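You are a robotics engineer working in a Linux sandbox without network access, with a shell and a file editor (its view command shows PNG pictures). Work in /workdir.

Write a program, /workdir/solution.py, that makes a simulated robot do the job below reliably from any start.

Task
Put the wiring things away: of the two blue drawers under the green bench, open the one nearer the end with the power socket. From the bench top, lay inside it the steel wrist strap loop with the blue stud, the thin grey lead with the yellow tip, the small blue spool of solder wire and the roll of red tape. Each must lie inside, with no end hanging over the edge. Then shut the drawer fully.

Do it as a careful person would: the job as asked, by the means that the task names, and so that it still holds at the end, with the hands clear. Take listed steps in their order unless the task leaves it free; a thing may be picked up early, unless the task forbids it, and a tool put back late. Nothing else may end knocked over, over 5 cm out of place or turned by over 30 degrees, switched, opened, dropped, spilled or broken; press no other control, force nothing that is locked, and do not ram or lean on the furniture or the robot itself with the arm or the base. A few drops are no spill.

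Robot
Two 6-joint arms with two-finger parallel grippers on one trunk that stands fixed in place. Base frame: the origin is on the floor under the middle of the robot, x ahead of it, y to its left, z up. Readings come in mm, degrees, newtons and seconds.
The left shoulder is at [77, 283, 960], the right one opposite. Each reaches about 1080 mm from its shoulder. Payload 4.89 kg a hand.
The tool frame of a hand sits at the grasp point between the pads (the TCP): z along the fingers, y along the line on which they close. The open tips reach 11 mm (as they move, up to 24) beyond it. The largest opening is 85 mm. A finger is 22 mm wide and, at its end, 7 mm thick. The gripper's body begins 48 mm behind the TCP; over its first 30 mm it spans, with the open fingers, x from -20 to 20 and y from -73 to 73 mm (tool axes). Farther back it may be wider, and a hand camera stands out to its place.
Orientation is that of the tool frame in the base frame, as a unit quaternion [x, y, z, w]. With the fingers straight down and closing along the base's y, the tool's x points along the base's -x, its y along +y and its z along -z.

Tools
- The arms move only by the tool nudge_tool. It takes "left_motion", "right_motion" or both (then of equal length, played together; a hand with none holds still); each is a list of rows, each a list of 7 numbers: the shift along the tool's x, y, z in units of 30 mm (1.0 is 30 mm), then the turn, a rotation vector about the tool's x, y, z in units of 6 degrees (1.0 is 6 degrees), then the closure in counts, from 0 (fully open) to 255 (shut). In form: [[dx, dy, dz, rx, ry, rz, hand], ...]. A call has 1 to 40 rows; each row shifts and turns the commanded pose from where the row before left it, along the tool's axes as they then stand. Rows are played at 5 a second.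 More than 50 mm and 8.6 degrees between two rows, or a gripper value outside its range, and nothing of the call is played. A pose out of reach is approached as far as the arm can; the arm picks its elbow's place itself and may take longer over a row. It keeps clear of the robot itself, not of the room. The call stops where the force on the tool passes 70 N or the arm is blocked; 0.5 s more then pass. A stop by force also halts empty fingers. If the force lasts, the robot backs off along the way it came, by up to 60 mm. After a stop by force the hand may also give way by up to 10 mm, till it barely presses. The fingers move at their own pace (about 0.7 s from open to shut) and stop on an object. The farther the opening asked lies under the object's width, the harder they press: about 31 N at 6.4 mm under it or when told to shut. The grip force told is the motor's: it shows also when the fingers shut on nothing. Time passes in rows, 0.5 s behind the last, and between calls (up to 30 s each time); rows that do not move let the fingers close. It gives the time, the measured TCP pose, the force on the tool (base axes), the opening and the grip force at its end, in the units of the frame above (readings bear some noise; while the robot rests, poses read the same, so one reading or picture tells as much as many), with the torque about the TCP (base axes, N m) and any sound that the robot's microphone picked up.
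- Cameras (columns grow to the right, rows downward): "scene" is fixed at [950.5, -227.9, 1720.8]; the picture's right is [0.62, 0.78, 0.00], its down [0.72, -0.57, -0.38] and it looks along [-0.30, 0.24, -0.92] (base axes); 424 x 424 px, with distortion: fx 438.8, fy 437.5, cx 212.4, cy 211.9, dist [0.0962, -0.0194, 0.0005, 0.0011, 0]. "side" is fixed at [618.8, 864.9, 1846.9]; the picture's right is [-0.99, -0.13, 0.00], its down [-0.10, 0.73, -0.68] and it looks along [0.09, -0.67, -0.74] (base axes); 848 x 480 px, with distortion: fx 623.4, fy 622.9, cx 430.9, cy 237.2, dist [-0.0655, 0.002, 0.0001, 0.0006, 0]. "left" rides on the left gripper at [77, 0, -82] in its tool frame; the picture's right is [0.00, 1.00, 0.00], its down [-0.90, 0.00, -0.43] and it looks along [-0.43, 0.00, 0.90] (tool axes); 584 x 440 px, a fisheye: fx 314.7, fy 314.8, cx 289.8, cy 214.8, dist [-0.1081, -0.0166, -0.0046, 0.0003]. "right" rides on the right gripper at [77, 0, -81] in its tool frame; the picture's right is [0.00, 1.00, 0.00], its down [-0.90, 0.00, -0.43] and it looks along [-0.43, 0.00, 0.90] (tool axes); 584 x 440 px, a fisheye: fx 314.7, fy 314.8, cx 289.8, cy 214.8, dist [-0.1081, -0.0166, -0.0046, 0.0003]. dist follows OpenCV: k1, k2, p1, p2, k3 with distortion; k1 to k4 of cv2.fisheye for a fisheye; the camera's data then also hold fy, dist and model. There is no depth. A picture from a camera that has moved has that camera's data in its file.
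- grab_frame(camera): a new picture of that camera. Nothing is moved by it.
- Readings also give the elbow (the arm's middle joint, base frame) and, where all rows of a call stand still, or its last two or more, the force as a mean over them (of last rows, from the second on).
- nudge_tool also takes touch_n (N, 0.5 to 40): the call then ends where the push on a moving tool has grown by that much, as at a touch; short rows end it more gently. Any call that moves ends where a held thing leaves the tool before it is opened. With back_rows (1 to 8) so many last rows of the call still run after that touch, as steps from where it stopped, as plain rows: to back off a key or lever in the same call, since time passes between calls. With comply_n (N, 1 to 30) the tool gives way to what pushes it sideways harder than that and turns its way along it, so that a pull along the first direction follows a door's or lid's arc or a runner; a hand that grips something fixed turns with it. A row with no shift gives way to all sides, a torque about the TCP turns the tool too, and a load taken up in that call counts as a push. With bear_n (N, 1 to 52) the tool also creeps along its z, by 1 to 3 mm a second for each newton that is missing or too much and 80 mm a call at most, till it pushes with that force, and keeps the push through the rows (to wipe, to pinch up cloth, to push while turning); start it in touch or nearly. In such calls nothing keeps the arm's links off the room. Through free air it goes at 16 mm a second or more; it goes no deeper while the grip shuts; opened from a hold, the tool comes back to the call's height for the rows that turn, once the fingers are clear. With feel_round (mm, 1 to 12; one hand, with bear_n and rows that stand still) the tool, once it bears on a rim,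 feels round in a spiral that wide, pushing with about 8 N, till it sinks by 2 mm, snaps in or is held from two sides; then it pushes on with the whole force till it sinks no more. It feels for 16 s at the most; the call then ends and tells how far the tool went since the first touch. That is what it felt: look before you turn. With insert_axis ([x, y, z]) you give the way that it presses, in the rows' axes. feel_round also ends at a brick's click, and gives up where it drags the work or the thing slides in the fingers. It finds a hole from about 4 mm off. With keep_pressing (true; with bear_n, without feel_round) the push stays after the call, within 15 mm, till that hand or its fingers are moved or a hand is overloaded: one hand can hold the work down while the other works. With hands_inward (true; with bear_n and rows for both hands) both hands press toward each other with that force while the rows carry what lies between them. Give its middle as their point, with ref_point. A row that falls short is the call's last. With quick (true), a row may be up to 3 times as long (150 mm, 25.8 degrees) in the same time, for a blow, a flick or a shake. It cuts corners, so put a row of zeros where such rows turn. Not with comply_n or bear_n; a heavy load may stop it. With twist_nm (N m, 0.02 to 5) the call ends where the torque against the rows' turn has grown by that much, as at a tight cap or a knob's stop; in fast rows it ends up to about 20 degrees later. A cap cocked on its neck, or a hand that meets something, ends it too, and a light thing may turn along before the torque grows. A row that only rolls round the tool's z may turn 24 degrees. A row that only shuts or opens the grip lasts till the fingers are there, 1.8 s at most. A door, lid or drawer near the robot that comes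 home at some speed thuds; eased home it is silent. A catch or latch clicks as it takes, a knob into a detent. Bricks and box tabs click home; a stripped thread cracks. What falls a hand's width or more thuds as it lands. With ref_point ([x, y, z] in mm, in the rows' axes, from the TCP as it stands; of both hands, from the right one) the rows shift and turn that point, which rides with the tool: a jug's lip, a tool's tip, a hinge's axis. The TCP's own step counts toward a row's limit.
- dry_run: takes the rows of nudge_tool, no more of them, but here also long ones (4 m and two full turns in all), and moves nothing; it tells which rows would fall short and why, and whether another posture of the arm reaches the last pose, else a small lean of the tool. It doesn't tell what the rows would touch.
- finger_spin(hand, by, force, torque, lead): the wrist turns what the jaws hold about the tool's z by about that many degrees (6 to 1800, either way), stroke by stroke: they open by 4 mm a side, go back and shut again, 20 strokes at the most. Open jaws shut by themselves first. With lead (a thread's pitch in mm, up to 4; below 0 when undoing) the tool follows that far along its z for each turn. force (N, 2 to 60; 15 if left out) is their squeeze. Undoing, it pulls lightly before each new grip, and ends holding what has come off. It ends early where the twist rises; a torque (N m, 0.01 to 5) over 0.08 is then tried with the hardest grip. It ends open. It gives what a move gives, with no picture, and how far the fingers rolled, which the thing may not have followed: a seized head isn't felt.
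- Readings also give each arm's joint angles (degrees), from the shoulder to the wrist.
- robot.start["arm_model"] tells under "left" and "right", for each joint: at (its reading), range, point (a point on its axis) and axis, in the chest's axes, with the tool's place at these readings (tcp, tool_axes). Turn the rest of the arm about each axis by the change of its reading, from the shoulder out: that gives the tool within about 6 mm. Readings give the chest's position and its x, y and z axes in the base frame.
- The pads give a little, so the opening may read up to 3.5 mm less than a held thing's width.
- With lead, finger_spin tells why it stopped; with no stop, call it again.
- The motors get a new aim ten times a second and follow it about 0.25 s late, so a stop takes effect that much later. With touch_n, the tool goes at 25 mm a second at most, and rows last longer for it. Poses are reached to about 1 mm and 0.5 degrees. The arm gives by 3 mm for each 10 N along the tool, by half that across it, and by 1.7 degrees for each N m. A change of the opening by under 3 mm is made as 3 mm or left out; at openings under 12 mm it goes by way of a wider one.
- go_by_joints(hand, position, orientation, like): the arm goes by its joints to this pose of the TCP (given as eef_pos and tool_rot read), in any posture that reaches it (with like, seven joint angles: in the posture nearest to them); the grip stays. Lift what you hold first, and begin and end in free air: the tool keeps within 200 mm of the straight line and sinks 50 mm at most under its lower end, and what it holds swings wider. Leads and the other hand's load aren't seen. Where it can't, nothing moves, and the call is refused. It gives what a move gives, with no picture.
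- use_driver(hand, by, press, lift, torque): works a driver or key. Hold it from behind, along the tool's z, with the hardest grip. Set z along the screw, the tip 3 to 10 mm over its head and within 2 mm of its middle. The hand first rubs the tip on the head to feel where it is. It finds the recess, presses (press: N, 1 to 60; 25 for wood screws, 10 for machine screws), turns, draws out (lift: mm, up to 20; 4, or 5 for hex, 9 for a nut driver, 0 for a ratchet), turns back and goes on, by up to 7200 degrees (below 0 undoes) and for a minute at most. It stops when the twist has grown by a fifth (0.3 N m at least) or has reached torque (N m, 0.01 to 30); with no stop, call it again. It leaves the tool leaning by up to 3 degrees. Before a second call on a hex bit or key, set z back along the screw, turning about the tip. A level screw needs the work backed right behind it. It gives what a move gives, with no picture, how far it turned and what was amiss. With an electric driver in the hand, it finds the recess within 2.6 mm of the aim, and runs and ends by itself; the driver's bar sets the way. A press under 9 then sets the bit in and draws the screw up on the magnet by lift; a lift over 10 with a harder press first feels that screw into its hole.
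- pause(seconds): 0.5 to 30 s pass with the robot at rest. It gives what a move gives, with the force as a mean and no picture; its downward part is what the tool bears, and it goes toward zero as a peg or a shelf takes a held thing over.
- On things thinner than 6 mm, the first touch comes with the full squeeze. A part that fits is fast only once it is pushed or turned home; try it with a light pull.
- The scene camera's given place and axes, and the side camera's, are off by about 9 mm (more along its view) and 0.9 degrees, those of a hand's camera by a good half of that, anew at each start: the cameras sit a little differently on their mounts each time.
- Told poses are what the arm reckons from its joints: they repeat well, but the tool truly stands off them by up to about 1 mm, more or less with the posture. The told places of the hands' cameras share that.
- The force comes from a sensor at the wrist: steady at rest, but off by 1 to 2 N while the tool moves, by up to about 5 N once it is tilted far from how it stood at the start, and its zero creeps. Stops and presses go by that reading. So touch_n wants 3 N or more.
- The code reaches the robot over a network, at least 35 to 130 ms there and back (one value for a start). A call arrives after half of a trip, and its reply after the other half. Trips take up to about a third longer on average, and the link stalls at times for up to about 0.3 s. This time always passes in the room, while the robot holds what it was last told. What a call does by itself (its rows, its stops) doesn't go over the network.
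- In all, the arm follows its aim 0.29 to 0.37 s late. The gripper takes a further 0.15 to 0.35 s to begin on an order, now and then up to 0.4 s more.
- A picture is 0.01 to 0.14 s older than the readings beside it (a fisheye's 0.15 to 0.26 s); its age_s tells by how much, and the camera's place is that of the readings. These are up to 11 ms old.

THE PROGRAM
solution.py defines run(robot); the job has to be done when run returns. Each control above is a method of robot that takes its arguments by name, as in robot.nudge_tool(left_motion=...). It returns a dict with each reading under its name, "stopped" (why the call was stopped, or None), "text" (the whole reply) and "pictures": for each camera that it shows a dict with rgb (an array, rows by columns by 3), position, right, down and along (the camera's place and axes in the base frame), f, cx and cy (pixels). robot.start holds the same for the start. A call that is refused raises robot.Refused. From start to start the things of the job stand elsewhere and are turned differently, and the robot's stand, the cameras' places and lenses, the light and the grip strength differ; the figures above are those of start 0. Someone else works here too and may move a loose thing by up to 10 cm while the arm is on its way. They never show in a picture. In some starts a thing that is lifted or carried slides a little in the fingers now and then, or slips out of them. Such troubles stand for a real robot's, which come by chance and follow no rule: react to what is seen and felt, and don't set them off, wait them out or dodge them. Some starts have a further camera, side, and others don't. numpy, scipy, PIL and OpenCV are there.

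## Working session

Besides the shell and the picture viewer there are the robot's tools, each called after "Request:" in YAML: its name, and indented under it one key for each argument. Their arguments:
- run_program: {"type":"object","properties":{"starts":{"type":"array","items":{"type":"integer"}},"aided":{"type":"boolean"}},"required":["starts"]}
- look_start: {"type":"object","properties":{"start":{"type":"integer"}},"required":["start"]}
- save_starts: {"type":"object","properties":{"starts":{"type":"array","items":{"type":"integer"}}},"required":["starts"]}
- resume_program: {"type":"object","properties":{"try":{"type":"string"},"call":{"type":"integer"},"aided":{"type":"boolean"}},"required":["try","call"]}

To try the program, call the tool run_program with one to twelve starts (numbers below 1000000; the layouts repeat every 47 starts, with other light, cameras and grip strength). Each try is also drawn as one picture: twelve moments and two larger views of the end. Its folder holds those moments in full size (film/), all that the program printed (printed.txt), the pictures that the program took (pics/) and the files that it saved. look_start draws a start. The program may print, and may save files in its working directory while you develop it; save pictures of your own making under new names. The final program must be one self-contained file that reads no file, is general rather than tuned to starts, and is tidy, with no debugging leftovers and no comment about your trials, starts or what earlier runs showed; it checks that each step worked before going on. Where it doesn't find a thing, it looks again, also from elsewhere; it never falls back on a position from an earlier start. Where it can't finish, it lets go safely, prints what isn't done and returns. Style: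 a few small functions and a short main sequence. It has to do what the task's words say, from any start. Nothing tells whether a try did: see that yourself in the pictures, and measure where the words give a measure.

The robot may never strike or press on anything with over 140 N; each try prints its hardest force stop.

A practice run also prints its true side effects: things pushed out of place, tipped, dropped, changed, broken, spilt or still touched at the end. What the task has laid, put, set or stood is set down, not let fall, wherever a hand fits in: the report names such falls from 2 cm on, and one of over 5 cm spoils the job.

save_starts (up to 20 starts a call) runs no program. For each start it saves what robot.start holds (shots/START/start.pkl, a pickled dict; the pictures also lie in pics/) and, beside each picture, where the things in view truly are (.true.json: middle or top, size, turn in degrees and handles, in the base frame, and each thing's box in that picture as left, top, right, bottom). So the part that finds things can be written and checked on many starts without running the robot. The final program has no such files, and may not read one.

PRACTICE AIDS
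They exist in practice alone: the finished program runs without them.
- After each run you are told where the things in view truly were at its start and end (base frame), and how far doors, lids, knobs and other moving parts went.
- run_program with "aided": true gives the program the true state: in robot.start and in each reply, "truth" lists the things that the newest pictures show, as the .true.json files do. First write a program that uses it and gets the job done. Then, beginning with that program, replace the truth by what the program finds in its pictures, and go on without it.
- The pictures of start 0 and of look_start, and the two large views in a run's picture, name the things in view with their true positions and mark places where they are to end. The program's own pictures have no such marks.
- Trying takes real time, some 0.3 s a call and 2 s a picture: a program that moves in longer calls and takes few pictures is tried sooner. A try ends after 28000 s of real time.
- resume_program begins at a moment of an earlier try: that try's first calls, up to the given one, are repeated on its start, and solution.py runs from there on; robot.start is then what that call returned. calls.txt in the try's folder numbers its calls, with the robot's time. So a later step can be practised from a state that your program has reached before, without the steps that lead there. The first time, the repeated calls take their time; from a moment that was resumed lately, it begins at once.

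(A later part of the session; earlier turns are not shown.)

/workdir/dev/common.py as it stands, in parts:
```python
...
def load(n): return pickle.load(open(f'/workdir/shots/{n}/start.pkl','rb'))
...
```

```bash
cd /workdir && cat src/d_scene.py src/e_plan.py
```

```text
# ---------------------------------------------------------------- what is known of the bench

def box_distance(points, low, high):
    return np.linalg.norm(points - np.clip(points, low, high), axis=-1)


class Scene:
    """The bench frame, the drawer's travel, the things seen, and the space not seen to be empty."""

    def __init__(self, frame):
        self.frame, self.pulled, self.things, self.bare = frame, 0., {}, None
        self.space = frame.base(grid(range(55, 700, 6), range(-900, 900, 6),
                                     np.arange(TOP + 5, TOP + TALLEST, 6)))
        self.filled = np.ones(self.space.shape[:3], bool)
        self.clutter = np.empty((0, 3))

    def stowed(self, name):
        return name in self.things and self.things[name].foot[2] == FLOOR

    def note(self, new):
        """Believe a sighting that is sure or bears out the last one; keep the better of the two."""
        old, inside = self.things.get(new.name), new.score and new.foot[2] == FLOOR
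        moved = np.linalg.norm(new.foot - old.foot) if old and new.score else np.inf
        believed = new.score > (.3 if moved < 12 and old.score > .7 else .45 if inside else .62)
        better = not old or new.doubt < max(1.3 * old.doubt, moved / 2)
        if believed and better and not (inside and self.stowed(new.name)):
            self.things[new.name] = new
        return believed

    def see_mat(self, view):
        """Note the space that the view sees through and the things on the mat; name these."""
        mat = self.frame.base(grid(range(-38, 720, 4), range(-1100, 900, 4), [TOP]))
        seen = [thing for thing in (find(view, name, mat) for name in KINDS) if self.note(thing)]
        empty = view.layers["mat"].copy()
        for thing in seen:
            points = thing.outline()[:, None] + circle(8, 0, 6)
            hull = cv2.convexHull(np.int32(view.pixels(points.reshape(-1, 3))[::-1].T.round()))
            if thing.score > .7 and hull.min() >= 0:
                cv2.fillConvexPoly(empty, hull, 1)
        self.filled[self.filled] = ~(view.read(empty, self.space[self.filled]) > .5)
        lumps, _ = ndimage.label(self.filled, np.ones((3, 3, 3)))
        standing = self.filled & np.isin(lumps, lumps[:, :, 0])
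        self.clutter = self.space[standing & ~ndimage.binary_erosion(standing)]
        return [thing.name for thing in seen]

    def see_drawer(self, view, name):
        """Note where the drawer's floor is bare; tell whether the named thing lies on it."""
        floor = self.drawer_floor(3)
        light, red, blue = (np.nan_to_num(view.read(layer, floor + 5 * UP), nan=1)
                            for layer in ("light", "red", "blue"))
        plain = (ndimage.morphological_gradient(light, 3) < .45) & (red + blue < .5)
        self.bare = 3 * ndimage.distance_transform_edt(plain)
        return name and self.note(find(view, name, floor))

    def drawer_floor(self, step):
        return self.frame.base(grid(np.arange(INSIDE - self.pulled, EDGE + 40, step),
                                    np.arange(-HALF_INSIDE, HALF_INSIDE, step), [FLOOR])[:, :, 0])

    def bare_floor(self, points):
        """How far the drawer's floor is bare all round under each point."""
        cells = (self.frame.local(points)[..., :2] - [INSIDE - self.pulled, -HALF_INSIDE]) / 3
        return ndimage.map_coordinates(self.bare, np.moveaxis(cells, -1, 0), order=1)

    def boxes(self):
        """The bench top, and the drawer's floor, front and walls, in the bench frame."""
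        front, half = FACE - self.pulled, HALF_INSIDE
        return [((EDGE, -2000, RIM + 10), (900, 2000, TOP)),
                ((front, -half, FLOOR - 10), (500, half, FLOOR)),
                ((front, -HALF_FRONT, FLOOR), (INSIDE - self.pulled, HALF_FRONT, RIM)),
                ((front, half, FLOOR), (500, half + 3, RIM - 5)),
                ((front, -half - 3, FLOOR), (500, -half, RIM - 5))]

    def room(self, hand, pos, rot, opening, but=None, load=(), ground=None):
        """The free room round arm, hand and load at each pose; pads and load may meet ground."""
        centres, radii = hand_balls(opening)
        arm, arm_radii = arm_balls(hand, pos, rot)
        balls = np.concatenate([placed(np.reshape(load, (-1, 3)), pos, rot),
                                placed(centres, pos, rot), arm], -2)
        radii = np.concatenate([np.full(len(load), GRAIN), radii, arm_radii])
        others = [thing.outline() for name, thing in self.things.items() if name != but]
        tree = cKDTree(np.vstack([self.clutter, *others]), balanced_tree=False)
        free = np.minimum(tree.query(balls, distance_upper_bound=80)[0] - GRAIN,
                          box_distance(balls, *TRUNK))
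        local = self.frame.local(balls)
        for low, high in self.boxes():
            part = np.s_[:, len(load) + 12 if high[2] == ground else 0:]
            free[part] = np.minimum(free[part], box_distance(local[part], low, high))
        return np.minimum((free - radii).min(-1), 30)


# ---------------------------------------------------------------- planning

def backed(pos, rot, distance=HOVER):
    return pos - distance * rot[..., 2], rot


def above(pos, rot):
    return pos + 25 * UP, rot


def approach(pos, rot):
    return [backed(pos, rot), (pos, rot)]


def within_reach(hand, pos, rot):
    """The pose, drawn toward the shoulder and rolled back as far as the arm needs."""
    while span(hand, pos, rot) > MAX_SPAN - 10:
        pos = pos + 2 * unit((shoulder(hand) - pos) * [1, 1, 0])
    roll = np.clip(roll_of(hand, pos, rot), 2 - MAX_ROLL, MAX_ROLL - 2)
    return pos, rolled(hand, pos, rot[:, 2], roll)


def path_through(hand, stops, step):
    """Positions and rotations, a row apart, along straight lines from stop to stop."""
    path = [stops[0]]
    for a, b in zip(stops, stops[1:]):
        for count in range(int(np.linalg.norm(b[0] - a[0]) / step) + 2, 1000):
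            pos = np.linspace(a[0], b[0], count)
            rot = rolled(hand, pos, unit(np.linspace(a[1][:, 2], b[1][:, 2], count)),
                         np.linspace(roll_of(hand, *a), roll_of(hand, *b), count))
            if np.linalg.norm(turns(rot), axis=-1).max() < 8.3:
                break
        path += list(zip(pos, rot))[1:]
    return [np.array(part) for part in zip(*path)]


def turns(rot):
    return Rotation.from_matrix(np.swapaxes(rot[:-1], 1, 2) @ rot[1:]).as_rotvec(degrees=True)


def route(scene, hand, start, goal, via=(), **holding):
    """The stops of the lowest free way from start to goal over the via places, or None."""
    places = [start, *[(place, goal[1]) for place in via], goal]
    for height in np.arange(start[0][2], TOP + TALLEST + 150, 50):
        stops = [start, *[within_reach(hand, np.maximum(pos, [-np.inf, -np.inf, height]), rot)
                          for pos, rot in places], goal]
        for way in ([stops] if via else [[start, goal], stops]):
            pos, rot = path_through(hand, way, 15)
            room = scene.room(hand, pos, rot, **holding)
            at_ends = [room[end] - 2 + np.linalg.norm(pos - pos[end], axis=-1) / 10 for end in (0, -1)]
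            if room[-1] > 0 and (room > np.minimum(np.minimum(*at_ends), 12)).all():
                return way
    return None


def grasp_choices(hand, thing, step):
    """Poses, yaws, openings, uses and costs of the grasps of a thing that the hand can reach."""
    angles = grid(np.arange(0, 360, step), np.arange(0, 61, step / 2), (0, 180))
    turn, tilt, roll = angles.reshape(-1, 3).T
    kind, yaw, skew = thing.kind, thing.yaw + turn, abs((turn + 90) % 180 - 90)
    rot, corner = pointing(yaw, tilt, roll), 11 * np.sin(np.radians(tilt))[:, None]
    tips = thing.foot + corner * heading(yaw) + (corner + kind.gap) * UP
    opening, outward, cost = np.full(len(yaw), OPEN), heading(yaw), tilt / 25
    rake = (thing.name == "lead") & (skew > 40) & (tilt > 10)  # leaning jaws would ride over it
    if thing.name == "lead":
        opening[~rake] = 28 + skew[~rake] / 2
        outward[~rake] = heading(thing.yaw + 180 * np.round(turn[~rake] / 180))
        cost += np.where(skew > 70, np.inf, skew / 15 + skew * tilt / 1000 + 2 * rake)
    if thing.name == "wrist strap":
        tips += 5 * rot[..., 1] * ((skew > 40) * (rot[..., 1] @ heading(thing.yaw)))[:, None]
        cost += np.where(skew > 40, 2.5, skew / 100)
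    if thing.on_edge:
        cost += np.where(skew > 30, np.inf, skew / 10)
    pos = tips - tip_reach(np.where(rake, OPEN, kind.width))[:, None] * rot[..., 2]
    beyond = 1.05 * (span(hand, pos, rot) - MAX_SPAN + 1)
    short = np.clip(beyond, 0, np.where(opening < OPEN, 60, 30))
    pos -= short[:, None] * outward
    use = np.select([rake, short > 6], ["rake", "drag"], "lift")
    able = (in_reach(hand, pos, rot) & in_reach(hand, *backed(pos, rot))
            & (tilt + roll > 0) & (cost < np.inf))
    return [part[able] for part in (pos, rot, yaw, opening, use, cost + short / 3)]


def grasps(scene, thing, poses, step):
    """Ways to take the thing that are in reach and free, the best first."""
    found = []
    for hand, (here, facing) in poses.items():
        pos, rot, yaw, opening, use, cost = grasp_choices(hand, thing, step)
        way = [backed(pos, rot, back)[0] for back in np.linspace(0, HOVER, 4)]
        drawn = pos - PULL * heading(yaw) * (use != "lift")[:, None]
        room = np.min([scene.room(hand, place, rot, opening, but=thing.name, ground=TOP)
                       for place in (*way, drawn)], 0)
        cost += ramp(span(hand, pos, rot), MAX_SPAN - 30, MAX_SPAN) / 2
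        cost += .3 * (np.linalg.norm(way[-1] - here, axis=-1) > 40)
        cost += .3 * np.minimum(np.linalg.norm(rot - facing, axis=(1, 2)), 1)
        found += [(cost[i] + 20 / (room[i] + 3),
                   Grasp(hand, approach(pos[i], rot[i]), yaw[i], opening[i], use[i]))
                  for i in np.flatnonzero(room > 0)]
    return [grasp for _, grasp in sorted(found, key=lambda pair: pair[0])]


def gripped(thing, grasp):
    """The thing as it lies once the jaws have shut: they turn the lead straight."""
    return thing._replace(yaw=grasp.yaw) if thing.name == "lead" or thing.on_edge else thing


def in_hand(thing, grasp):
    pos, rot = grasp.poses[1]
    return (gripped(thing, grasp).outline() - pos) @ rot


def set_downs(scene, thing, grasp):
    """Poses that lay the held thing level in the drawer, those on bare floor first."""
    hand, (pos, rot), load = grasp.hand, grasp.poses[1], in_hand(thing, grasp)
    thing, width = gripped(thing, grasp), thing.kind.width
    feet = np.repeat(scene.drawer_floor(7).reshape(-1, 3), 24, 0)
    spins = scene.frame.yaw - grasp.yaw + 15 * (np.arange(len(feet)) % 24)
    pos, rot = feet + turned(spins) @ (pos - thing.foot), turned(spins) @ rot
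    able = np.flatnonzero(in_reach(hand, pos, rot) & in_reach(hand, *backed(pos, rot)))
    underside = np.vstack([load[::2], hand_balls(width)[0][:12]])
    bare = scene.bare_floor(placed(underside, pos[able], rot[able]))
    cost = ramp(bare, 7, 0).max(-1) + ramp(bare, 7, 0).mean(-1) + bare.mean(-1) / 50
    for part in np.array_split(able[np.argsort(cost)], len(cost) // 2000 + 1):
        for back in np.linspace(0, HOVER, 3):
            part = part[scene.room(hand, *backed(pos[part], rot[part], back), width + LET_GO,
                                   but=thing.name, load=load, ground=FLOOR) > 10]
        for i in part[:1]:
            laid = thing._replace(foot=feet[i], yaw=thing.yaw + spins[i], score=1.)
            yield hand, approach(pos[i], rot[i]), laid
```

```bash
cd /workdir && cat src/f_move.py src/g_job.py; cat dev/build.sh dev/dbg.py
```

```text
# ---------------------------------------------------------------- moving

class Body:
    """The robot with its newest readings."""

    def __init__(self, robot):
        self.robot, self.now = robot, robot.start
        self.closure = dict.fromkeys(SIDE, 0.)
        self.cameras = {hand: calibrate(robot.start["pictures"][hand], *self.pose(hand))
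                        for hand in SIDE}

    def pose(self, hand):
        return (np.array(self.now[f"{hand}_eef_pos"]),
                Rotation.from_quat(self.now[f"{hand}_tool_rot"]).as_matrix())

    def width(self, hand):
        return self.now[f"{hand}_width"]

    def holds(self, hand):
        return self.closure[hand] == 255 and self.width(hand) > 2

    def ask(self, control, **arguments):
        try:
            return getattr(self.robot, control)(**arguments)
        except self.robot.Refused as refusal:
            raise Trouble(f"{control} was refused: {refusal}") from refusal

    def settle(self):
        self.now = self.ask("pause", seconds=.5)

    def look(self, hand):
        self.grip(hand, OPEN)
        self.settle()
        return View(self.ask("grab_frame", camera=hand)["pictures"][hand], *self.cameras[hand])

    def play(self, hand, rows, **options):
        """Play the rows; tell why they were stopped, if they were."""
        for first in range(0, len(rows), 40):
            motion = {f"{hand}_motion": rows[first:first + 40]}
            self.now = self.ask("nudge_tool", **motion, **options)
            if self.now["stopped"]:
                break
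        return self.now["stopped"]

    def can_travel(self, hand, stops):
        pos, rot = path_through(hand, [self.pose(hand), *stops], 40)
        some = np.unique(np.linspace(0, len(pos) - 1, 41).round().astype(int))
        rows = rows_along(pos[some], rot[some], self.closure[hand])
        return "fall short" not in self.ask("dry_run", **{f"{hand}_motion": rows})["text"]

    def move(self, hand, stops, step, **options):
        path = path_through(hand, [self.pose(hand), *stops], step)
        return self.play(hand, rows_along(*path, self.closure[hand]), **options)

    def travel(self, hand, stops):
        stopped = self.move(hand, stops + stops[-1:], 25 if self.holds(hand) else 42)
        if stopped or np.linalg.norm(self.pose(hand)[0] - stops[-1][0]) > 25:
            raise Trouble(f"the {hand} hand did not arrive: {stopped or 'out of reach'}")

    def shift(self, hand, way, step, **options):
        pos, rot = self.pose(hand)
        return self.move(hand, [(pos + way, rot)], step, **options)

    def withdraw(self, hand):
        self.move(hand, [backed(*self.pose(hand))], 15)

    def grip(self, hand, opening):
        closure = 3. * round(OPEN - min(opening, OPEN))
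        if closure != self.closure[hand]:
            self.closure[hand] = closure
            self.play(hand, [[0, 0, 0, 0, 0, 0, closure]])


def rows_along(pos, rot, closure):
    shifts = np.einsum("ni,nij->nj", np.diff(pos, axis=0), rot[:-1])
    return np.c_[shifts / 30, turns(rot) / 6, np.full(len(shifts), closure)].tolist()


def park(body, scene, hand):
    place, here = np.array([350., 680. * SIDE[hand], 1090.]), body.pose(hand)
    if np.linalg.norm(place - here[0]) > 30:
        goal = place, rolled(hand, place, -UP, np.clip(roll_of(hand, *here), -90, 90))
        body.travel(hand, route(scene, hand, here, goal, opening=body.width(hand)) or [goal])


def go(body, scene, options, via=(), **holding):
    """Find the first option (hand, poses, ...) that can be done in full; go to its first pose."""
    for option in islice(options, 40):
        hand, poses = option[:2]
        stops = all(in_reach(hand, *pose) for pose in poses) and route(
            scene, hand, body.pose(hand), poses[0], via, opening=body.width(hand), **holding)
        if stops:
            park(body, scene, "left" if hand == "right" else "right")
            if body.can_travel(hand, stops + poses[1:]):
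                body.travel(hand, stops)
                return option
    raise Trouble("no free way within reach")


def look_from(body, scene, place, lean, roll):
    """A view from as near that place as a camera gets, leaning by so much into the bench."""
    options = []
    for hand, spin in product(SIDE, (0, 180)):
        rot = pointing(scene.frame.yaw, lean + (25 if spin else -25), spin)
        pos = place - rot @ CAMERA
        cost = (np.linalg.norm(body.pose(hand)[0] - place) + 1500 * (spin != roll)
                + 20 * max(span(hand, pos, rot), MAX_SPAN - 100))
        options.append((hand, [within_reach(hand, pos, rot)], cost))
    return body.look(go(body, scene, sorted(options, key=lambda option: option[2]))[0])


# ---------------------------------------------------------------- looking

def look_over_bench(body, scene, shift=0):
    """Views across the mat from its edge, and down on its middle, from left to right."""
    middle = scene.frame.local(np.zeros(3))[1] + shift
    for index, along in enumerate((390, 130, -130, -390)):
        for depth, lean in ((-30, 20), (350, 0))[::(-1) ** index]:
            place = scene.frame.base([depth, middle + along, EYE])
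            with suppress(Trouble):
                yield look_from(body, scene, place, lean, 180)


def look_down_on(body, scene, foot):
    return scene.see_mat(look_from(body, scene, vectors(*foot[:2], EYE), 0, 180))


def look_inside(body, scene, name=None, along=0):
    place = scene.frame.base([INSIDE - scene.pulled + 80, along, 960])
    return scene.see_drawer(look_from(body, scene, place, 25, 0), name)


def find_bench(body):
    """Views that show the bench's edge: as the hands stand, or else from looking about."""
    views = [body.look(hand) for hand in SIDE]
    for hand, yaw in product(SIDE, (-40, 0, 40)):
        edge = find_edge(views)
        if edge:
            return edge, views
        place = vectors(*body.pose(hand)[0][:2], EYE)
        body.travel(hand, [within_reach(hand, place, pointing(yaw, 10))])
        views.append(body.look(hand))
    raise Trouble("the bench is not in sight")


def survey(body):
    """Find the bench, what lies on it, and the drawer."""
    edge, views = find_bench(body)
    scene = Scene(edge)
    for view in views:
        scene.see_mat(view)
    for view in look_over_bench(body, scene):
        scene.see_mat(view)
        views.append(view)
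    edge = find_edge(views) or edge
    for along in (180, 400, -50):
        frame = find_drawer(look_from(body, scene, edge.base([-225, along, 1080]), 25, 0), edge)
        if frame:
            scene.frame = frame
            return scene
    raise Trouble("the drawer is not in sight")


def locate(body, scene, name):
    views = (view for shift in (0, 130) for view in look_over_bench(body, scene, shift))
    while name not in scene.things:
        view = next(views, None)
        if not view:
            raise Trouble("it is not in sight")
        scene.see_mat(view)
    return scene.things[name]


# ---------------------------------------------------------------- the drawer

def drawer_holds(scene, hold, goals):
    for goal, hand, roll in product(goals, SIDE, (90, -90)):
        rot = pointing(scene.frame.yaw, hold.tilt, roll * SIDE[hand])
        start, end = (backed(scene.frame.base([hold.depth - pulled, 0, hold.height]), rot, 8)
                      for pulled in (scene.pulled, goal))
        yield hand, [*approach(*start), end, backed(*end)], goal


def slide_drawer(body, scene, hold, *goals):
    """Slide the drawer to the first of these travels that an arm can reach; 0 presses it home."""
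    hand, poses, goal = go(body, scene, drawer_holds(scene, hold, goals))
    inward = heading(scene.frame.yaw)
    shut = poses[1][0] + scene.pulled * inward

    def push(way, step, **options):
        stopped = body.shift(hand, way * inward, step, **options)
        scene.pulled = (shut - body.pose(hand)[0]) @ inward
        return stopped

    body.grip(hand, hold.opening)
    body.travel(hand, [backed(*poses[1], 40)])
    if not body.move(hand, poses[1:2], 5, touch_n=10):
        body.grip(hand, 0)
    there = False
    if abs(body.width(hand) - hold.width) < 4:
        stopped = push(scene.pulled - max(goal, 8), 15, comply_n=8)
        if goal and not stopped:
            push(np.clip(goal - scene.pulled, -15, 15), 5)  # takes the strain off the fingers
        there = (abs(scene.pulled - goal) < 25 if goal else
                 any(push(36, 1, touch_n=force) and scene.pulled < 7 for force in (15, 40)))
    body.grip(hand, hold.opening)
    body.withdraw(hand)
    if not there:
        raise Trouble(f"it stands {scene.pulled:.0f} mm out, not {goal} mm")


def open_drawer(body, scene):
    if scene.pulled < 120:
        slide_drawer(body, scene, BY_HANDLE, 150, 135)
    slide_drawer(body, scene, BY_FRONT, 345, 315, 285, 255)
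    look_inside(body, scene)


def shut_drawer(body, scene):
    if scene.pulled > 150:
        slide_drawer(body, scene, BY_FRONT, 125)
    slide_drawer(body, scene, BY_HANDLE, 0)


# ---------------------------------------------------------------- the things

def go_in(body, grasp):
    """Bring the fingers round the thing; tell whether they got there without meeting anything."""
    hand, (pos, rot) = grasp.hand, grasp.poses[1]
    body.grip(hand, grasp.opening)
    body.travel(hand, [backed(pos, rot, 65)])
    stopped = body.move(hand, [(pos, rot)] * 2, 5, touch_n=6)
    return not stopped or body.pose(hand)[0][2] < pos[2] + 3


def draw_nearer(body, grasp):
    """Slide a thing that cannot be lifted where it lies: between the tips, or behind one."""
    if go_in(body, grasp) and grasp.use == "drag":
        body.grip(grasp.hand, 0)
    body.shift(grasp.hand, -PULL * heading(grasp.yaw), 5, touch_n=10)
    body.grip(grasp.hand, grasp.opening)
    body.withdraw(grasp.hand)


def hover_over(body, scene, thing):
    poses = {hand: body.pose(hand) for hand in SIDE}
    options = grasps(scene, thing, poses, 10) or grasps(scene, thing, poses, 2.5)
    try:
        return go(body, scene, (grasp for grasp in options[:40]
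                                if grasp.use != "lift" or any(set_downs(scene, thing, grasp))))
    except Trouble:
        del scene.things[thing.name]
        look_down_on(body, scene, thing.foot)
        raise


def line_up(body, scene, name):
    """Bring a hand over the thing, till its own camera shows the thing lying as expected."""
    for _ in range(8):
        thing = locate(body, scene, name)
        grasp = hover_over(body, scene, thing)
        if name not in scene.see_mat(body.look(grasp.hand)):
            del scene.things[name]
            look_down_on(body, scene, thing.foot)
            continue
        seen, (pos, rot) = scene.things[name], grasp.poses[1]
        if seen.lies_like(thing):
            grasp = grasp._replace(poses=approach(pos + seen.foot - thing.foot, rot))
            del scene.things[name]
            if grasp.use == "lift":
                return seen, grasp
            draw_nearer(body, grasp)
            scene.see_mat(body.look(grasp.hand))
    raise Trouble("it does not lie where a hand can lift it")


def pick_up(body, thing, grasp):
    hand, (pos, rot) = grasp.hand, grasp.poses[1]
    if go_in(body, grasp):
        body.grip(hand, 0)
    if not -7 < body.width(hand) - thing.kind.width < 12:
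        body.grip(hand, grasp.opening)
    body.move(hand, [backed(pos, rot, 45 / -rot[2, 2])], 12)
    if not body.holds(hand):
        raise Trouble("the fingers do not hold it")


def set_down(body, grasp):
    """Lower the held thing till it touches, let go of it there and withdraw."""
    hand, lowest = grasp.hand, grasp.poses[1][0][2] - TOP + FLOOR
    for force in (4, 8):
        height = body.pose(hand)[0][2] - lowest
        if height > 14:
            body.shift(hand, -(height + 5) * UP, 3, touch_n=force)
    body.grip(hand, body.width(hand) + LET_GO)
    body.withdraw(hand)


def carry(body, scene, thing, grasp):
    """Take the thing to the drawer by way of the bench's edge above it, or else put it back."""
    hand, load = grasp.hand, in_hand(thing, grasp)
    brink = scene.frame.base([EDGE + 55, np.clip(scene.frame.local(thing.foot)[1], -90, 90), 0])
    try:
        pick_up(body, thing, grasp)
        _, poses, laid = go(body, scene, set_downs(scene, thing, grasp), [brink], load=load)
        body.travel(hand, [above(*poses[1])])
        set_down(body, grasp)
        scene.things[thing.name] = laid
    except Trouble:
        body.settle()
        if body.holds(hand):
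            with suppress(Trouble):
                go(body, scene, [(hand, [above(*grasp.poses[1])])], load=load)
        if body.holds(hand):
            set_down(body, grasp)
        if thing.name in look_down_on(body, scene, body.pose(hand)[0]):
            raise


def put_away(body, scene, name):
    if not scene.stowed(name):
        carry(body, scene, *line_up(body, scene, name))
        if not any(look_inside(body, scene, name, along) for along in (0, 100, -100)):
            scene.things.pop(name, None)
            raise Trouble("it is not to be seen in the drawer")


# ---------------------------------------------------------------- the job

def tried(purpose, step, *arguments):
    """Do a step, up to three times; give its result, or True, if it works."""
    for _ in range(3):
        try:
            return step(*arguments) or True
        except Trouble as trouble:
            print(f"A try to {purpose} failed: {trouble}")
    return None


def run(robot):
    body = Body(robot)
    scene = tried("find the drawer", survey, body)
    if not scene:
        print("Not done: the drawer was not found, and nothing is put away.")
        return
    if tried("open the drawer", open_drawer, body, scene):
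        for name in 2 * list(KINDS):
            tried(f"put away the {name}", put_away, body, scene, name)
    undone = [f"the {name} is not in the drawer" for name in KINDS if not scene.stowed(name)]
    if not tried("shut the drawer", shut_drawer, body, scene):
        undone.append("the drawer is not shut")
    for hand in SIDE:
        tried(f"take the {hand} hand clear", park, body, scene, hand)
    print(f"Not done: {'; '.join(undone)}." if undone else "All four lie in the shut drawer.")
#!/bin/bash
cd /workdir; cat src/*.py > solution.py; [ "$1" = final ] || cat dev/dbg.py >> solution.py
python -c "import solution" && wc -l solution.py


# ---- development logging
import time as _time, traceback as _tb
_log = None
def _w(*a): print(*a, file=_log)
np.set_printoptions(precision=1, suppress=True, linewidth=200)
_TRUE = dict(zip(KINDS, ['steel wrist band','crimped lead','solder wire spool','insulating tape']))
_truth = {}
class _Spy:
    def __init__(s, r): s.r = r; s.start = r.start; s.Refused = r.Refused; s.n = 0
    def __getattr__(s, name):
        def call(**kw):
            out = getattr(s.r, name)(**kw); s.n += 1
            if name == 'nudge_tool':
                h = 'left' if 'left_motion' in kw else 'right'; rows = kw[h + '_motion']
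                heard = [l for l in out['text'].split('\n') if l.startswith('heard')]
                _w('  #%d t%.0f %s %d rows g%d' % (s.n, out['time'], h[0], len(rows), rows[-1][6]), {k: v for k, v in kw.items() if 'motion' not in k} or '', np.array(out[h + '_eef_pos']), 'F', np.array(out[h + '_ft_force']), 'w', out[h + '_width'], (out['stopped'] or '')[:110], *heard)
            if name == 'dry_run' and 'every row' not in out['text']: _w('  dry', out['text'][:260].replace('\n', ' '))
            if name == 'grab_frame':
                _truth.clear(); _truth.update({t['name']: t for t in out.get('truth', [])})
                _w('  #%d pic' % s.n, kw['camera'], 'drawer %s' % _truth.get('links drawer', {}).get('now'))
            return out
        return call
def _wrap(name, fmt=lambda a, r: ''):
    f = globals()[name]
    def g(*a, **k):
        _w(name, *[x for x in a if isinstance(x, (str, int))]); t = _time.process_time()
        try: r = f(*a, **k)
        except Trouble as e: _w(name, 'TROUBLE', e); raise
        m = fmt(a, r)
        if m: _w(name, '=>', m, 'cpu %.1f' % (_time.process_time() - t))
        return r
    globals()[name] = g
_tilt = lambda R: np.degrees(np.arccos(min(1, -R[2, 2])))
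_wrap('survey', lambda a, r: f'{r.frame} ' + ' '.join(f'{t.name}{t.foot}{t.score:.2f}' for t in r.things.values()))
_wrap('slide_drawer', lambda a, r: f'pulled {a[1].pulled:.1f}')
_wrap('line_up', lambda a, r: f'{r[1].hand} tilt {_tilt(r[1].poses[1][1]):.0f} turn {r[1].yaw - r[0].yaw:.0f} span {span(r[1].hand, *r[1].poses[1]):.0f} roll {roll_of(r[1].hand, *r[1].poses[1]):.0f} at {r[1].poses[1][0]}')
_wrap('pick_up'); _wrap('draw_nearer', lambda a, r: f'{a[1].use} tilt {_tilt(a[1].poses[1][1]):.0f} yaw {a[1].yaw:.0f} {a[1].poses[1][0]}'); _wrap('set_down', lambda a, r: f'aim z {a[1].poses[1][0][2] - TOP + FLOOR:.1f}'); _wrap('look_inside'); _wrap('look_down_on'); _wrap('put_away')
_note = Scene.note
def _n(s, new):
    r = _note(s, new); T = _truth.get(_TRUE[new.name])
    if new.foot is not None and (s.things.get(new.name) is new or (new.foot[2] == FLOOR and new.score > .25)):
        e = '' if not T else f"err {new.foot - np.array(T['centre']) + 5 * (new.name[0] == 'w') * heading(T['yaw'])} tilt {T.get('tilt')}"
        _w(f'    see {new.name} {new.foot}{" EDGE" * new.on_edge} yaw {new.yaw:.0f} s{new.score:.2f} d{new.doubt:.1f}', 'ok' if r else 'NO', e)
    return r
Scene.note = _n
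_run = run
def run(robot):
    global _log
    _log = open('log.txt', 'w', buffering=1)
    try: _run(_Spy(robot))
    except Exception: _w(_tb.format_exc()); print(_tb.format_exc()[-400:])
    _w('cpu', _time.process_time())
```

```bash
cd /workdir && cat dev/lg.sh; cat runs/012_start12/printed.txt; grep -n "put_away" runs/012_start12/log.txt; cat runs/012_start18/printed.txt; grep -n "put_away" runs/012_start18/log.txt
```

```text
#!/bin/bash
grep -v ' pic ' /workdir/runs/$1/log.txt | sed -n "$2p" | sed -E 's/stopped in row ([0-9]+) \((left|right) hand\): the force on the tool changed by as much as was asked.{0,40}/TOUCH \1 /' | cut -c1-${3:-170}
A try to put away the wrist strap failed: it is not to be seen in the drawer
A try to put away the wrist strap failed: the fingers do not hold it
All four lie in the shut drawer.
71:put_away wrist strap
104:put_away TROUBLE it is not to be seen in the drawer
105:put_away wrist strap
143:put_away TROUBLE the fingers do not hold it
144:put_away wrist strap
172:put_away lead
197:put_away solder spool
220:put_away tape
244:put_away wrist strap
245:put_away lead
246:put_away solder spool
247:put_away tape
A try to put away the wrist strap failed: it is not to be seen in the drawer
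A try to put away the wrist strap failed: the left hand did not arrive: stopped in row 10 (left hand): the held thing left the tool; the commanded pose is now the measured one
A try to put away the wrist strap failed: the left hand did not arrive: stopped in row 7 (left hand): the held thing left the tool; the commanded pose is now the measured one
All four lie in the shut drawer.
71:put_away wrist strap
106:put_away TROUBLE it is not to be seen in the drawer
107:put_away wrist strap
136:put_away TROUBLE the left hand did not arrive: stopped in row 10 (left hand): the held thing left the tool; the commanded pose is now the measured one
137:put_away wrist strap
157:put_away TROUBLE the left hand did not arrive: stopped in row 7 (left hand): the held thing left the tool; the commanded pose is now the measured one
158:put_away lead
185:put_away solder spool
210:put_away tape
236:put_away wrist strap
262:put_away lead
263:put_away solder spool
264:put_away tape
```

```bash
cd /workdir && sed -n 71,172p runs/012_start12/log.txt | cut -c1-200
```

```text
put_away wrist strap
line_up wrist strap
  #71 t120 l 10 rows g0  [741.8 -39.6 908.3] F [-0.4  0.1  0.2] w 84.8 
  #73 pic left drawer 339.5
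    see wrist strap [740.8 -42.5 800. ] yaw 185 s1.00 d3.7 ok err [-0.2 -0.3 -8. ] tilt 0
    see solder spool [790. 112. 800.] yaw 0 s0.97 d7.4 ok err [ -0.  -2. -18.] tilt 0
line_up => left tilt 0 turn -3 span 719 roll -27 at [740.8 -42.5 820.6] cpu 0.9
pick_up
  #74 t122 l 2 rows g0  [740.7 -42.1 886. ] F [-0.4  0.   0.7] w 84.8 
  #75 t126 l 15 rows g0 {'touch_n': 6} [741.2 -42.2 820.3] F [-0.4  0.5  0.4] w 84.8 
  #76 t128 l 1 rows g255  [741.1 -42.3 820.7] F [-0.4  0.4  1. ] w 63.2 
  #77 t130 l 4 rows g255  [741.1 -42.1 865.1] F [0.1 0.1 0. ] w 52.4 stopped in row 4 (left hand): the held thing left the tool; the commanded pose is now the measured one
  #79 t139 l 40 rows g255  [415.6 290.9 816.1] F [0.2 0.2 0.5] w 0.0 
  #80 t140 l 5 rows g255  [415.5 291.1 716. ] F [-0.2  0.1  0.4] w 0.0 
  #81 t142 l 3 rows g255  [415.7 291.4 651.2] F [-0.4  0.3  0.6] w 0.0 
set_down
  #82 t144 l 11 rows g255 {'touch_n': 4} [415.7 291.2 629. ] F [-0.3  0.   0.4] w 0.0 stopped in row 10 (left hand): the force on the tool changed by as much as was asked; the commanded pose now l
  #83 t145 l 1 rows g219  [415.6 291.1 629.3] F [-0.6 -0.2  1.7] w 11.6 
  #84 t148 l 7 rows g219  [415.4 291.2 719.5] F [-0.2  0.3 -0.2] w 12.0 
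set_down => aim z 625.6 cpu 0.0
look_inside wrist strap 0
  #86 t152 l 19 rows g219  [516.8 185.1 877.1] F [-0.4  0.  -0.3] w 12.0 
  #87 t154 l 1 rows g0  [516.8 185.2 877.1] F [-0.4  0.  -0.2] w 84.8 
  #89 pic left drawer 339.4
    see wrist strap [432.2 112.1 605. ] yaw 65 s0.31 d20.0 NO err [-313.5  150.4 -203. ] tilt 0
look_inside wrist strap 100
  #91 t157 l 5 rows g0  [503.8 284.9 877.4] F [-0.1 -0.2  0.2] w 85.2 
  #93 pic left drawer 339.4
    see wrist strap [422.5 206.9 605. ] yaw 305 s0.35 d19.1 NO err [-323.2  245.2 -203. ] tilt 0
look_inside wrist strap -100
  #95 t160 l 7 rows g0  [530.2  85.9 877.7] F [-0.6  0.5  0.2] w 85.2 
  #97 pic left drawer 339.4
    see wrist strap [421.  207.9 605. ] yaw 309 s0.31 d20.5 NO err [-324.7  246.2 -203. ] tilt 0
put_away TROUBLE it is not to be seen in the drawer
put_away wrist strap
line_up wrist strap
  #99 t167 l 26 rows g0  [ 587.2  465.2 1047.4] F [ 1.4 -2.   0.4] w 85.2 
  #101 pic left drawer 339.4
    see tape [758.5 396.5 800. ] yaw 0 s1.00 d7.6 ok err [ 0.5  2.5 -9. ] tilt 0
  #103 t172 l 11 rows g0  [ 926.6  509.3 1053.7] F [ 0.3 -0.5  0. ] w 84.8 
  #105 pic left drawer 339.4
  #107 t182 l 40 rows g0  [ 955.6  278.9 1054.1] F [ 0.8 -0.8  0. ] w 85.2 
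  #108 t184 l 6 rows g0  [ 958.7  249.4 1053.8] F [ 0.9 -1.1  0.5] w 85.2 
  #110 pic left drawer 339.4
    see solder spool [789.7 116.8 800. ] yaw 0 s0.99 d9.0 ok err [ -0.3   2.8 -18. ] tilt 0
  #112 t189 l 11 rows g0  [ 618.6  207.7 1047.5] F [ 2.2 -1.6  0.1] w 85.2 
  #114 pic left drawer 339.4
    see wrist strap [746.1 -35.  800. ] yaw 176 s0.95 d10.4 ok err [ 0.4  3.3 -8. ] tilt 0
    see solder spool [790.7 117.  800. ] yaw 0 s1.00 d7.8 ok err [  0.7   3.  -18. ] tilt 0
    see tape [758.7 398.8 800. ] yaw 0 s1.00 d8.7 ok err [ 0.7  4.8 -9. ] tilt 0
  #115 t196 l 23 rows g0  [ 352.   680.8 1091.8] F [ 0.  -0.2 -0.1] w 85.2 
  #117 t205 r 40 rows g0  [ 701.1 -108.   930. ] F [-0.1 -0.2 -0.1] w 85.2 
  #118 t207 r 6 rows g0  [745.8 -34.4 908.9] F [-0.4 -1.1 -0.5] w 85.2 
  #120 pic right drawer 339.4
    see wrist strap [745.3 -37.1 800. ] yaw 203 s0.99 d4.1 ok err [-0.4  1.2 -8. ] tilt 0
    see solder spool [788.4 115.5 800. ] yaw 0 s0.99 d5.7 ok err [ -1.6   1.5 -18. ] tilt 0
  #122 t210 r 3 rows g0  [745.5 -38.1 911.1] F [-0.6 -0.1 -0.1] w 85.2 
  #124 pic right drawer 339.4
    see wrist strap [745.  -36.7 800. ] yaw 209 s0.98 d4.4 ok err [-0.7  1.6 -8. ] tilt 0
    see solder spool [787.9 115.8 800. ] yaw 0 s1.00 d5.5 ok err [ -2.1   1.8 -18. ] tilt 0
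line_up => right tilt 0 turn 154 span 681 roll -164 at [745.  -36.7 820.6] cpu 4.0
pick_up
  #125 t213 r 2 rows g0  [745.3 -36.3 885.5] F [-0.3 -0.9 -0.1] w 85.2 
  #126 t216 r 14 rows g0 {'touch_n': 6} [745.6 -35.9 820.4] F [-1.1 -0.7  0.2] w 85.2 
  #127 t218 r 1 rows g255  [745.1 -36.1 823.6] F [-0.7  0.1  6.5] w 0.0 
  #128 t220 r 1 rows g0  [745.  -36.1 823.2] F [-0.9 -0.4 -0.2] w 85.2 
  #129 t222 r 4 rows g0  [745.4 -36.6 863.1] F [-0.2 -0.7 -1.4] w 85.2 
pick_up TROUBLE the fingers do not hold it
look_down_on
  #132 t225 r 7 rows g0  [ 710.5  -40.1 1052.7] F [-0.8 -0.5 -1.9] w 85.2 
  #134 pic right drawer 339.4
    see wrist strap [792.6 -99.9 800. ] yaw 210 s1.00 d6.4 ok err [ 1.   1.2 -8. ] tilt 0
put_away TROUBLE the fingers do not hold it
put_away wrist strap
line_up wrist strap
  #136 t236 r 40 rows g0  [788.8 -97.1 917.7] F [-0.2 -0.9 -0.4] w 85.2 
  #137 t237 r 3 rows g0  [ 793.3 -100.1  910.7] F [-1.2 -0.2  0.3] w 85.2 
  #139 pic right drawer 339.4
    see wrist strap [ 791.2 -100.   800. ] yaw 198 s1.00 d3.9 ok err [-0.4  1.1 -8. ] tilt 0
  #141 t241 r 3 rows g0  [ 790.6 -100.1  910.7] F [-0.3 -0.5 -0.5] w 85.2 
  #143 pic right drawer 339.4
    see wrist strap [ 791.2 -100.1  800. ] yaw 204 s1.00 d3.9 ok err [-0.4  0.9 -8. ] tilt 0
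line_up => right tilt 0 turn 184 span 694 roll 166 at [ 791.2 -100.1  820.6] cpu 2.2
pick_up
  #144 t243 r 2 rows g0  [ 791.1 -100.3  885.9] F [-0.5 -0.1  0. ] w 85.2 
  #145 t247 r 15 rows g0 {'touch_n': 6} [ 791.4 -100.   820.2] F [-0.8 -0.1 -0.2] w 85.2 
  #146 t249 r 1 rows g255  [ 791.5 -100.   820.3] F [-1.2 -0.4 -0.1] w 63.6 
  #147 t250 r 4 rows g255  [ 791.  -100.1  865. ] F [-0.4 -0.2 -0.8] w 63.6 
  #149 t260 r 40 rows g255  [737.7 122.  914.2] F [-0.8 -1.3 -0.4] w 63.6 
  #150 t265 r 24 rows g255  [418.3 283.8 713.7] F [-0.9 -0.9 -1. ] w 63.2 
  #151 t267 r 4 rows g255  [416.2 284.1 651.2] F [-0.9 -0.8 -0.5] w 63.2 
set_down
  #152 t270 r 11 rows g255 {'touch_n': 4} [416.6 284.3 625.6] F [-0.4 -0.2  0.7] w 63.2 stopped in row 11 (right hand): the force on the tool changed by as much as was asked; the commanded pose now 
  #153 t271 r 1 rows g30  [416.  283.5 625.4] F [-0.7  0.  -0.3] w 75.6 
  #154 t273 r 7 rows g30  [416.4 284.2 715.8] F [-0.1 -0.9 -0.5] w 75.6 
set_down => aim z 625.6 cpu 0.0
look_inside wrist strap 0
  #156 t278 r 19 rows g30  [516.6 186.7 878.1] F [-0.4  0.4 -0.6] w 75.6 
  #157 t279 r 1 rows g0  [516.5 186.7 878.1] F [-0.5  0.3 -0.3] w 85.2 
  #159 pic right drawer 339.4
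    see wrist strap [414.9 280.6 605. ] yaw 132 s0.93 d7.9 ok err [-1.6 -2.8 -8. ] tilt 0
put_away lead
```

```bash
cd /workdir && sed -n 71,158p runs/012_start18/log.txt | cut -c1-200
```

```text
put_away wrist strap
line_up wrist strap
  #72 t141 r 25 rows g0  [ 348.8 -680.8 1088.4] F [ 0.3 -0.4 -0.6] w 85.1 
  #74 t147 l 24 rows g165  [918.5  27.3 909.9] F [-0.7  1.2 -1.1] w 29.9 
  #75 t149 l 1 rows g0  [918.4  27.7 909.9] F [-1.2  1.5 -0.3] w 85.1 
  #77 pic left drawer 338.0
    see wrist strap [941.7   6.7 800. ] yaw 306 s1.00 d4.4 ok err [-1. -0. -8.] tilt 0
    see solder spool [768.5 -82.  800. ] yaw 0 s0.79 d10.2 ok err [ -0.5   1.  -18. ] tilt 0
line_up => left tilt 20 turn 19 span 787 roll 18 at [939.7   8.1 823.3] cpu 1.2
pick_up
  #78 t151 l 2 rows g0  [921.3  20.2 884.2] F [-0.9  1.1  0.6] w 85.1 
  #79 t155 l 14 rows g0 {'touch_n': 6} [940.5   7.8 823.3] F [-0.8  2.1 -0.1] w 85.1 
  #80 t157 l 1 rows g255  [940.5   7.9 823.6] F [-1.2  1.9  0.3] w 63.2 
  #81 t158 l 4 rows g255  [925.3  17.5 867.7] F [ 0.   1.9 -0.6] w 41.6 stopped in row 4 (left hand): the held thing left the tool; the commanded pose is now the measured one
  #83 t167 l 40 rows g255  [426.7 322.6 822.4] F [-1.8 -0.6 -0.3] w 0.0 
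  #84 t169 l 6 rows g255  [426.6 322.4 711.7] F [-1.7 -0.5  0.4] w 0.0 
  #85 t170 l 3 rows g255  [405.3 343.4 653.4] F [-1.8 -0.3  0.2] w 0.0 
set_down
  #86 t173 l 11 rows g255 {'touch_n': 4} [405.2 343.4 631.3] F [-1.9  0.2  0.3] w 0.0 stopped in row 10 (left hand): the force on the tool changed by as much as was asked; the commanded pose now l
  #87 t174 l 1 rows g219  [405.3 343.5 631.7] F [-2.   0.3  1.9] w 11.5 
  #88 t176 l 6 rows g219  [427.9 322.9 716.1] F [-2.2 -0.3  0.4] w 12.0 
set_down => aim z 628.3 cpu 0.0
look_inside wrist strap 0
  #90 t181 l 19 rows g219  [506.9 236.5 877.4] F [-1.5  0.2 -1.1] w 12.0 
  #91 t183 l 1 rows g0  [506.9 236.6 877.4] F [-1.7  0.3 -0.8] w 85.1 
  #93 pic left drawer 338.0
    see wrist strap [408. 264. 605.] yaw 307 s0.31 d19.8 NO err [-524.5  251.3 -203. ] tilt 0
look_inside wrist strap 100
  #95 t186 l 5 rows g0  [498.3 335.3 877.7] F [-2.  -0.2  0.4] w 85.1 
  #97 pic left drawer 338.0
    see wrist strap [413.4 167.6 605. ] yaw 61 s0.30 d21.1 NO err [-519.2  154.9 -203. ] tilt 0
look_inside wrist strap -100
  #99 t189 l 7 rows g0  [513.6 135.8 877.2] F [-1.4  0.4  0.3] w 85.1 
  #101 pic left drawer 338.0
    see wrist strap [414.1 165.9 605. ] yaw 62 s0.29 d20.1 NO err [-518.5  153.2 -203. ] tilt 0
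put_away TROUBLE it is not to be seen in the drawer
put_away wrist strap
line_up wrist strap
  #103 t196 l 25 rows g0  [ 595.5  439.6 1048.7] F [-1.5  2.7 -0.8] w 85.1 
  #105 pic left drawer 338.0
    see tape [810.  389.7 800. ] yaw 0 s1.00 d8.3 ok err [ 3.   1.7 -9. ] tilt 0
  #107 t201 l 11 rows g0  [ 934.6  466.5 1052.4] F [-0.9  1.  -0.1] w 85.1 
  #109 pic left drawer 338.0
    see wrist strap [933.1  16.7 800. ] yaw 316 s0.64 d22.6 ok err [ 0.5  4.  -8. ] tilt 0
    see tape [809.1 391.1 800. ] yaw 0 s1.00 d7.4 ok err [ 2.1  3.1 -9. ] tilt 0
  #111 t211 l 34 rows g0  [908.5  39.6 910.2] F [-0.5  2.2  0.4] w 85.1 
  #113 pic left drawer 338.0
    see wrist strap [932.5  13.  800. ] yaw 307 s1.00 d4.5 ok err [-0.1  0.4 -8. ] tilt 0
    see solder spool [767.5 -81.5 800. ] yaw 0 s0.99 d7.1 ok err [ -1.5   1.5 -18. ] tilt 0
  #115 t215 l 4 rows g0  [911.9  40.1 907.9] F [-0.4  0.7 -0.7] w 85.1 
  #117 pic left drawer 338.0
    see wrist strap [932.3  12.9 800. ] yaw 306 s1.00 d4.4 ok err [-0.3  0.2 -8. ] tilt 0
    see solder spool [767.6 -81.2 800. ] yaw 0 s0.99 d7.8 ok err [ -1.4   1.8 -18. ] tilt 0
line_up => left tilt 20 turn 1 span 784 roll 37 at [930.9  14.8 823.3] cpu 3.9
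pick_up
  #118 t218 l 2 rows g0  [917.6  31.7 883.9] F [-1.7  1.6 -0.1] w 85.1 
  #119 t221 l 14 rows g0 {'touch_n': 6} [931.4  14.6 823.9] F [-1.3  1.   0.6] w 85.1 
  #120 t224 l 1 rows g255  [931.5  14.8 824.1] F [-1.   1.   0.3] w 63.7 
  #121 t225 l 4 rows g255  [921.   27.9 868.9] F [-0.4  1.1 -0.9] w 63.7 
  #123 t228 l 40 rows g255  [864.5  67.6 868. ] F [-1.2  0.9 -0.5] w 36.3 stopped in row 10 (left hand): the held thing left the tool; the commanded pose is now the measured one
look_down_on
  #126 t235 l 25 rows g255  [ 829.7   64.7 1052.9] F [-0.6  2.2 -1. ] w 0.0 
  #127 t237 l 1 rows g0  [ 829.6   64.7 1052.9] F [-0.5  2.  -0.6] w 84.9 
  #129 pic left drawer 338.0
    see wrist strap [872.   48.3 800. ] yaw 354 s1.00 d6.0 ok err [ 1.9  2.2 -8. ] tilt 0
put_away TROUBLE the left hand did not arrive: stopped in row 10 (left hand): the held thing left the tool; the commanded pose is now the measured one
put_away wrist strap
line_up wrist strap
  #131 t241 l 6 rows g0  [871.3  47.9 910. ] F [-1.5  0.4 -0.4] w 84.9 
  #133 pic left drawer 338.0
    see wrist strap [871.2  46.5 800. ] yaw 338 s1.00 d3.6 ok err [ 1.   0.4 -8. ] tilt 0
  #135 t245 l 3 rows g0  [871.2  46.7 910.7] F [-1.7  0.2 -0.4] w 84.9 
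  #137 pic left drawer 338.0
    see wrist strap [871.   46.7 800. ] yaw 337 s1.00 d3.6 ok err [ 0.9  0.6 -8. ] tilt 0
line_up => left tilt 0 turn 20 span 789 roll 166 at [871.   46.7 820.6] cpu 2.6
pick_up
  #138 t248 l 2 rows g0  [870.8  46.8 885.1] F [-1.4  0.9  0.2] w 84.9 
  #139 t251 l 14 rows g0 {'touch_n': 6} [871.   46.7 821. ] F [-1.2  0.3  0.6] w 84.9 
  #140 t253 l 1 rows g255  [871.   46.7 821.2] F [-0.3  0.3  2. ] w 62.8 
  #141 t255 l 4 rows g255  [871.3  46.7 865.2] F [-2.   0.7 -1.5] w 62.8 
  #143 t257 l 40 rows g255  [849.8  63.5 865.6] F [-1.   0.7  0. ] w 52.0 stopped in row 7 (left hand): the held thing left the tool; the commanded pose is now the measured one
look_down_on
  #146 t260 l 7 rows g255  [ 815.4   61.  1053.3] F [-1.2  1.7 -0.5] w 0.0 
  #147 t262 l 1 rows g0  [ 815.4   61.  1053.2] F [-1.   1.7 -0.4] w 85.1 
  #149 pic left drawer 338.0
    see wrist strap [850.   48.5 800. ] yaw 346 s0.97 d6.5 ok err [ 2.   2.3 -8. ] tilt 0
put_away TROUBLE the left hand did not arrive: stopped in row 7 (left hand): the held thing left the tool; the commanded pose is now the measured one
put_away lead
```

```bash
cd /workdir && cat dev/moves.py; python dev/moves.py runs/010* runs/011* runs/012* 2>&1 | cut -c1-200; for f in runs/01[012]*/log.txt; do awk -v f=$f '/^put_away [a-z]/{n=$2} /#.*held thing left/{print f, n, $2, $3, $4}' $f; done
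```

```text
import re,sys,glob,numpy as np
for d in sys.argv[1:]:
    last={};out=[];slip=False
    for l in open(d+'/log.txt'):
        if 'left the tool' in l and '#' in l: out.append('SLIP');slip=True
        if l.startswith('draw_'):slip=True
        m=re.match(r'\s+see ([a-z ]+) \[([^\]]+)\].* ok err \[([^\]]+)\]',l)
        if m:
            p=np.array(m[2].split(),float);t=p-np.array(m[3].split(),float)
            if p[2]==800:
                if m[1] in last and np.linalg.norm(t-last[m[1]])>8: out.append(f'{m[1]} {last[m[1]][:2].round()}->{t[:2].round()} d{np.linalg.norm(t-last[m[1]]):.0f}')
                last[m[1]]=t
    print(d.split('/')[-1],*out,sep=' | ')
010_start20
010_start24 | lead [1062.  -70.]->[1023.  -97.] d47
010_start25 | wrist strap [ 460. -604.]->[ 439. -553.] d55
010_start3 | tape [682. -10.]->[718. -47.] d52
010_start38
010_start4
010_start41 | SLIP | wrist strap [ 807. -724.]->[ 798. -687.] d38 | SLIP | solder spool [ 754. -812.]->[ 588. -529.] d328
010_start46
011_start1 | wrist strap [1000.  110.]->[932. 158.] d83
011_start10 | SLIP | lead [ 966. -296.]->[ 864. -182.] d153 | SLIP | tape [762. -73.]->[738. -53.] d31 | tape [738. -53.]->[ 718. -117.] d67
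011_start11
011_start15
011_start27
011_start41 | SLIP | wrist strap [ 807. -724.]->[ 843. -731.] d36 | SLIP | solder spool [ 754. -812.]->[ 685. -673.] d156
011_start42 | solder spool [1088. -230.]->[1062. -144.] d90
011_start44
011_start5
011_start7 | SLIP | lead [840.  79.]->[771. 132.] d87 | SLIP | solder spool [ 949. -117.]->[907. -88.] d51 | tape [943. 124.]->[850.  90.] d99
011_start8 | SLIP | solder spool [807.  -7.]->[782.  47.] d60 | SLIP
011_start9
012_start12 | SLIP | wrist strap [746. -38.]->[ 792. -101.] d78
012_start13
012_start14 | SLIP | lead [979. -85.]->[957. -94.] d24
012_start16
012_start17
012_start18 | SLIP | wrist strap [943.   7.]->[933.  13.] d12 | SLIP | wrist strap [933.  13.]->[870.  46.] d71 | SLIP | wrist strap [870.  46.]->[848.  46.] d22
012_start19 | SLIP | lead [ 898. -303.]->[ 876. -249.] d58 | SLIP
012_start21 | wrist strap [775.  76.]->[835.  34.] d73
012_start22 | wrist strap [851. -49.]->[904.  -6.] d68
012_start23
012_start26
012_start29
runs/010_start41/log.txt wrist t144 r 35
runs/010_start41/log.txt solder t256 r 32
runs/011_start10/log.txt lead t202 r 37
runs/011_start10/log.txt tape t306 r 32
runs/011_start41/log.txt wrist t149 r 4
runs/011_start41/log.txt solder t258 r 31
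runs/011_start7/log.txt lead t178 l 40
runs/011_start7/log.txt solder t255 r 40
runs/011_start8/log.txt solder t230 r 38
runs/011_start8/log.txt solder t265 l 33
runs/012_start12/log.txt wrist t130 l 4
runs/012_start14/log.txt lead t186 r 40
runs/012_start18/log.txt wrist t158 l 4
runs/012_start18/log.txt wrist t228 l 40
runs/012_start18/log.txt wrist t257 l 40
runs/012_start19/log.txt lead t190 r 40
runs/012_start19/log.txt lead t223 r 4
```

View /workdir/start0/pics/000_side.png

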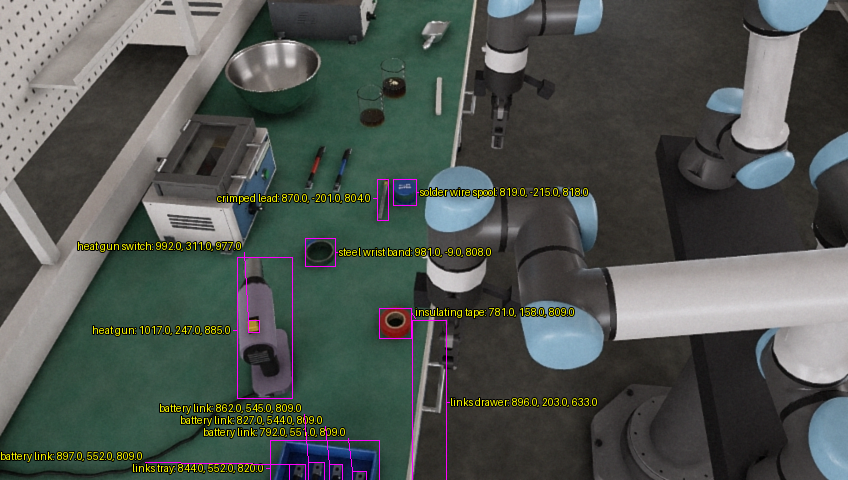

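```bash
cd /workdir && ls shots | wc -l; ls shots/3 shots/3/pics; python - <<'E'
import json,glob,collections
c=collections.Counter()
for n in range(47):
    names=set()
    for f in glob.glob(f'shots/{n}/pics/*.true.json'):
        d=json.load(open(f))
        L=d if isinstance(d,list) else d.get('things',d)
        names|={t['name'] for t in L}
    c.update(names)
print(c)
E
```

```text
47
shots/3:
pics
start.pkl

shots/3/pics:
000_left.json
000_left.png
000_left.true.json
000_right.json
000_right.png
000_right.true.json
000_scene.json
000_scene.png
000_scene.true.json
000_side.json
000_side.png
000_side.true.json
Counter({'insulating tape': 47, 'steel wrist band': 47, 'solder wire spool': 47, 'links drawer': 47, 'crimped lead': 47, 'heat gun switch': 39, 'battery link': 38, 'links tray': 35, 'heat gun': 30, 'loose-sleeved battery link': 8, 'hardener cup': 5, 'continuity tester power switch': 3, 'mixing stick': 1, 'links drawer compartment': 1})
```

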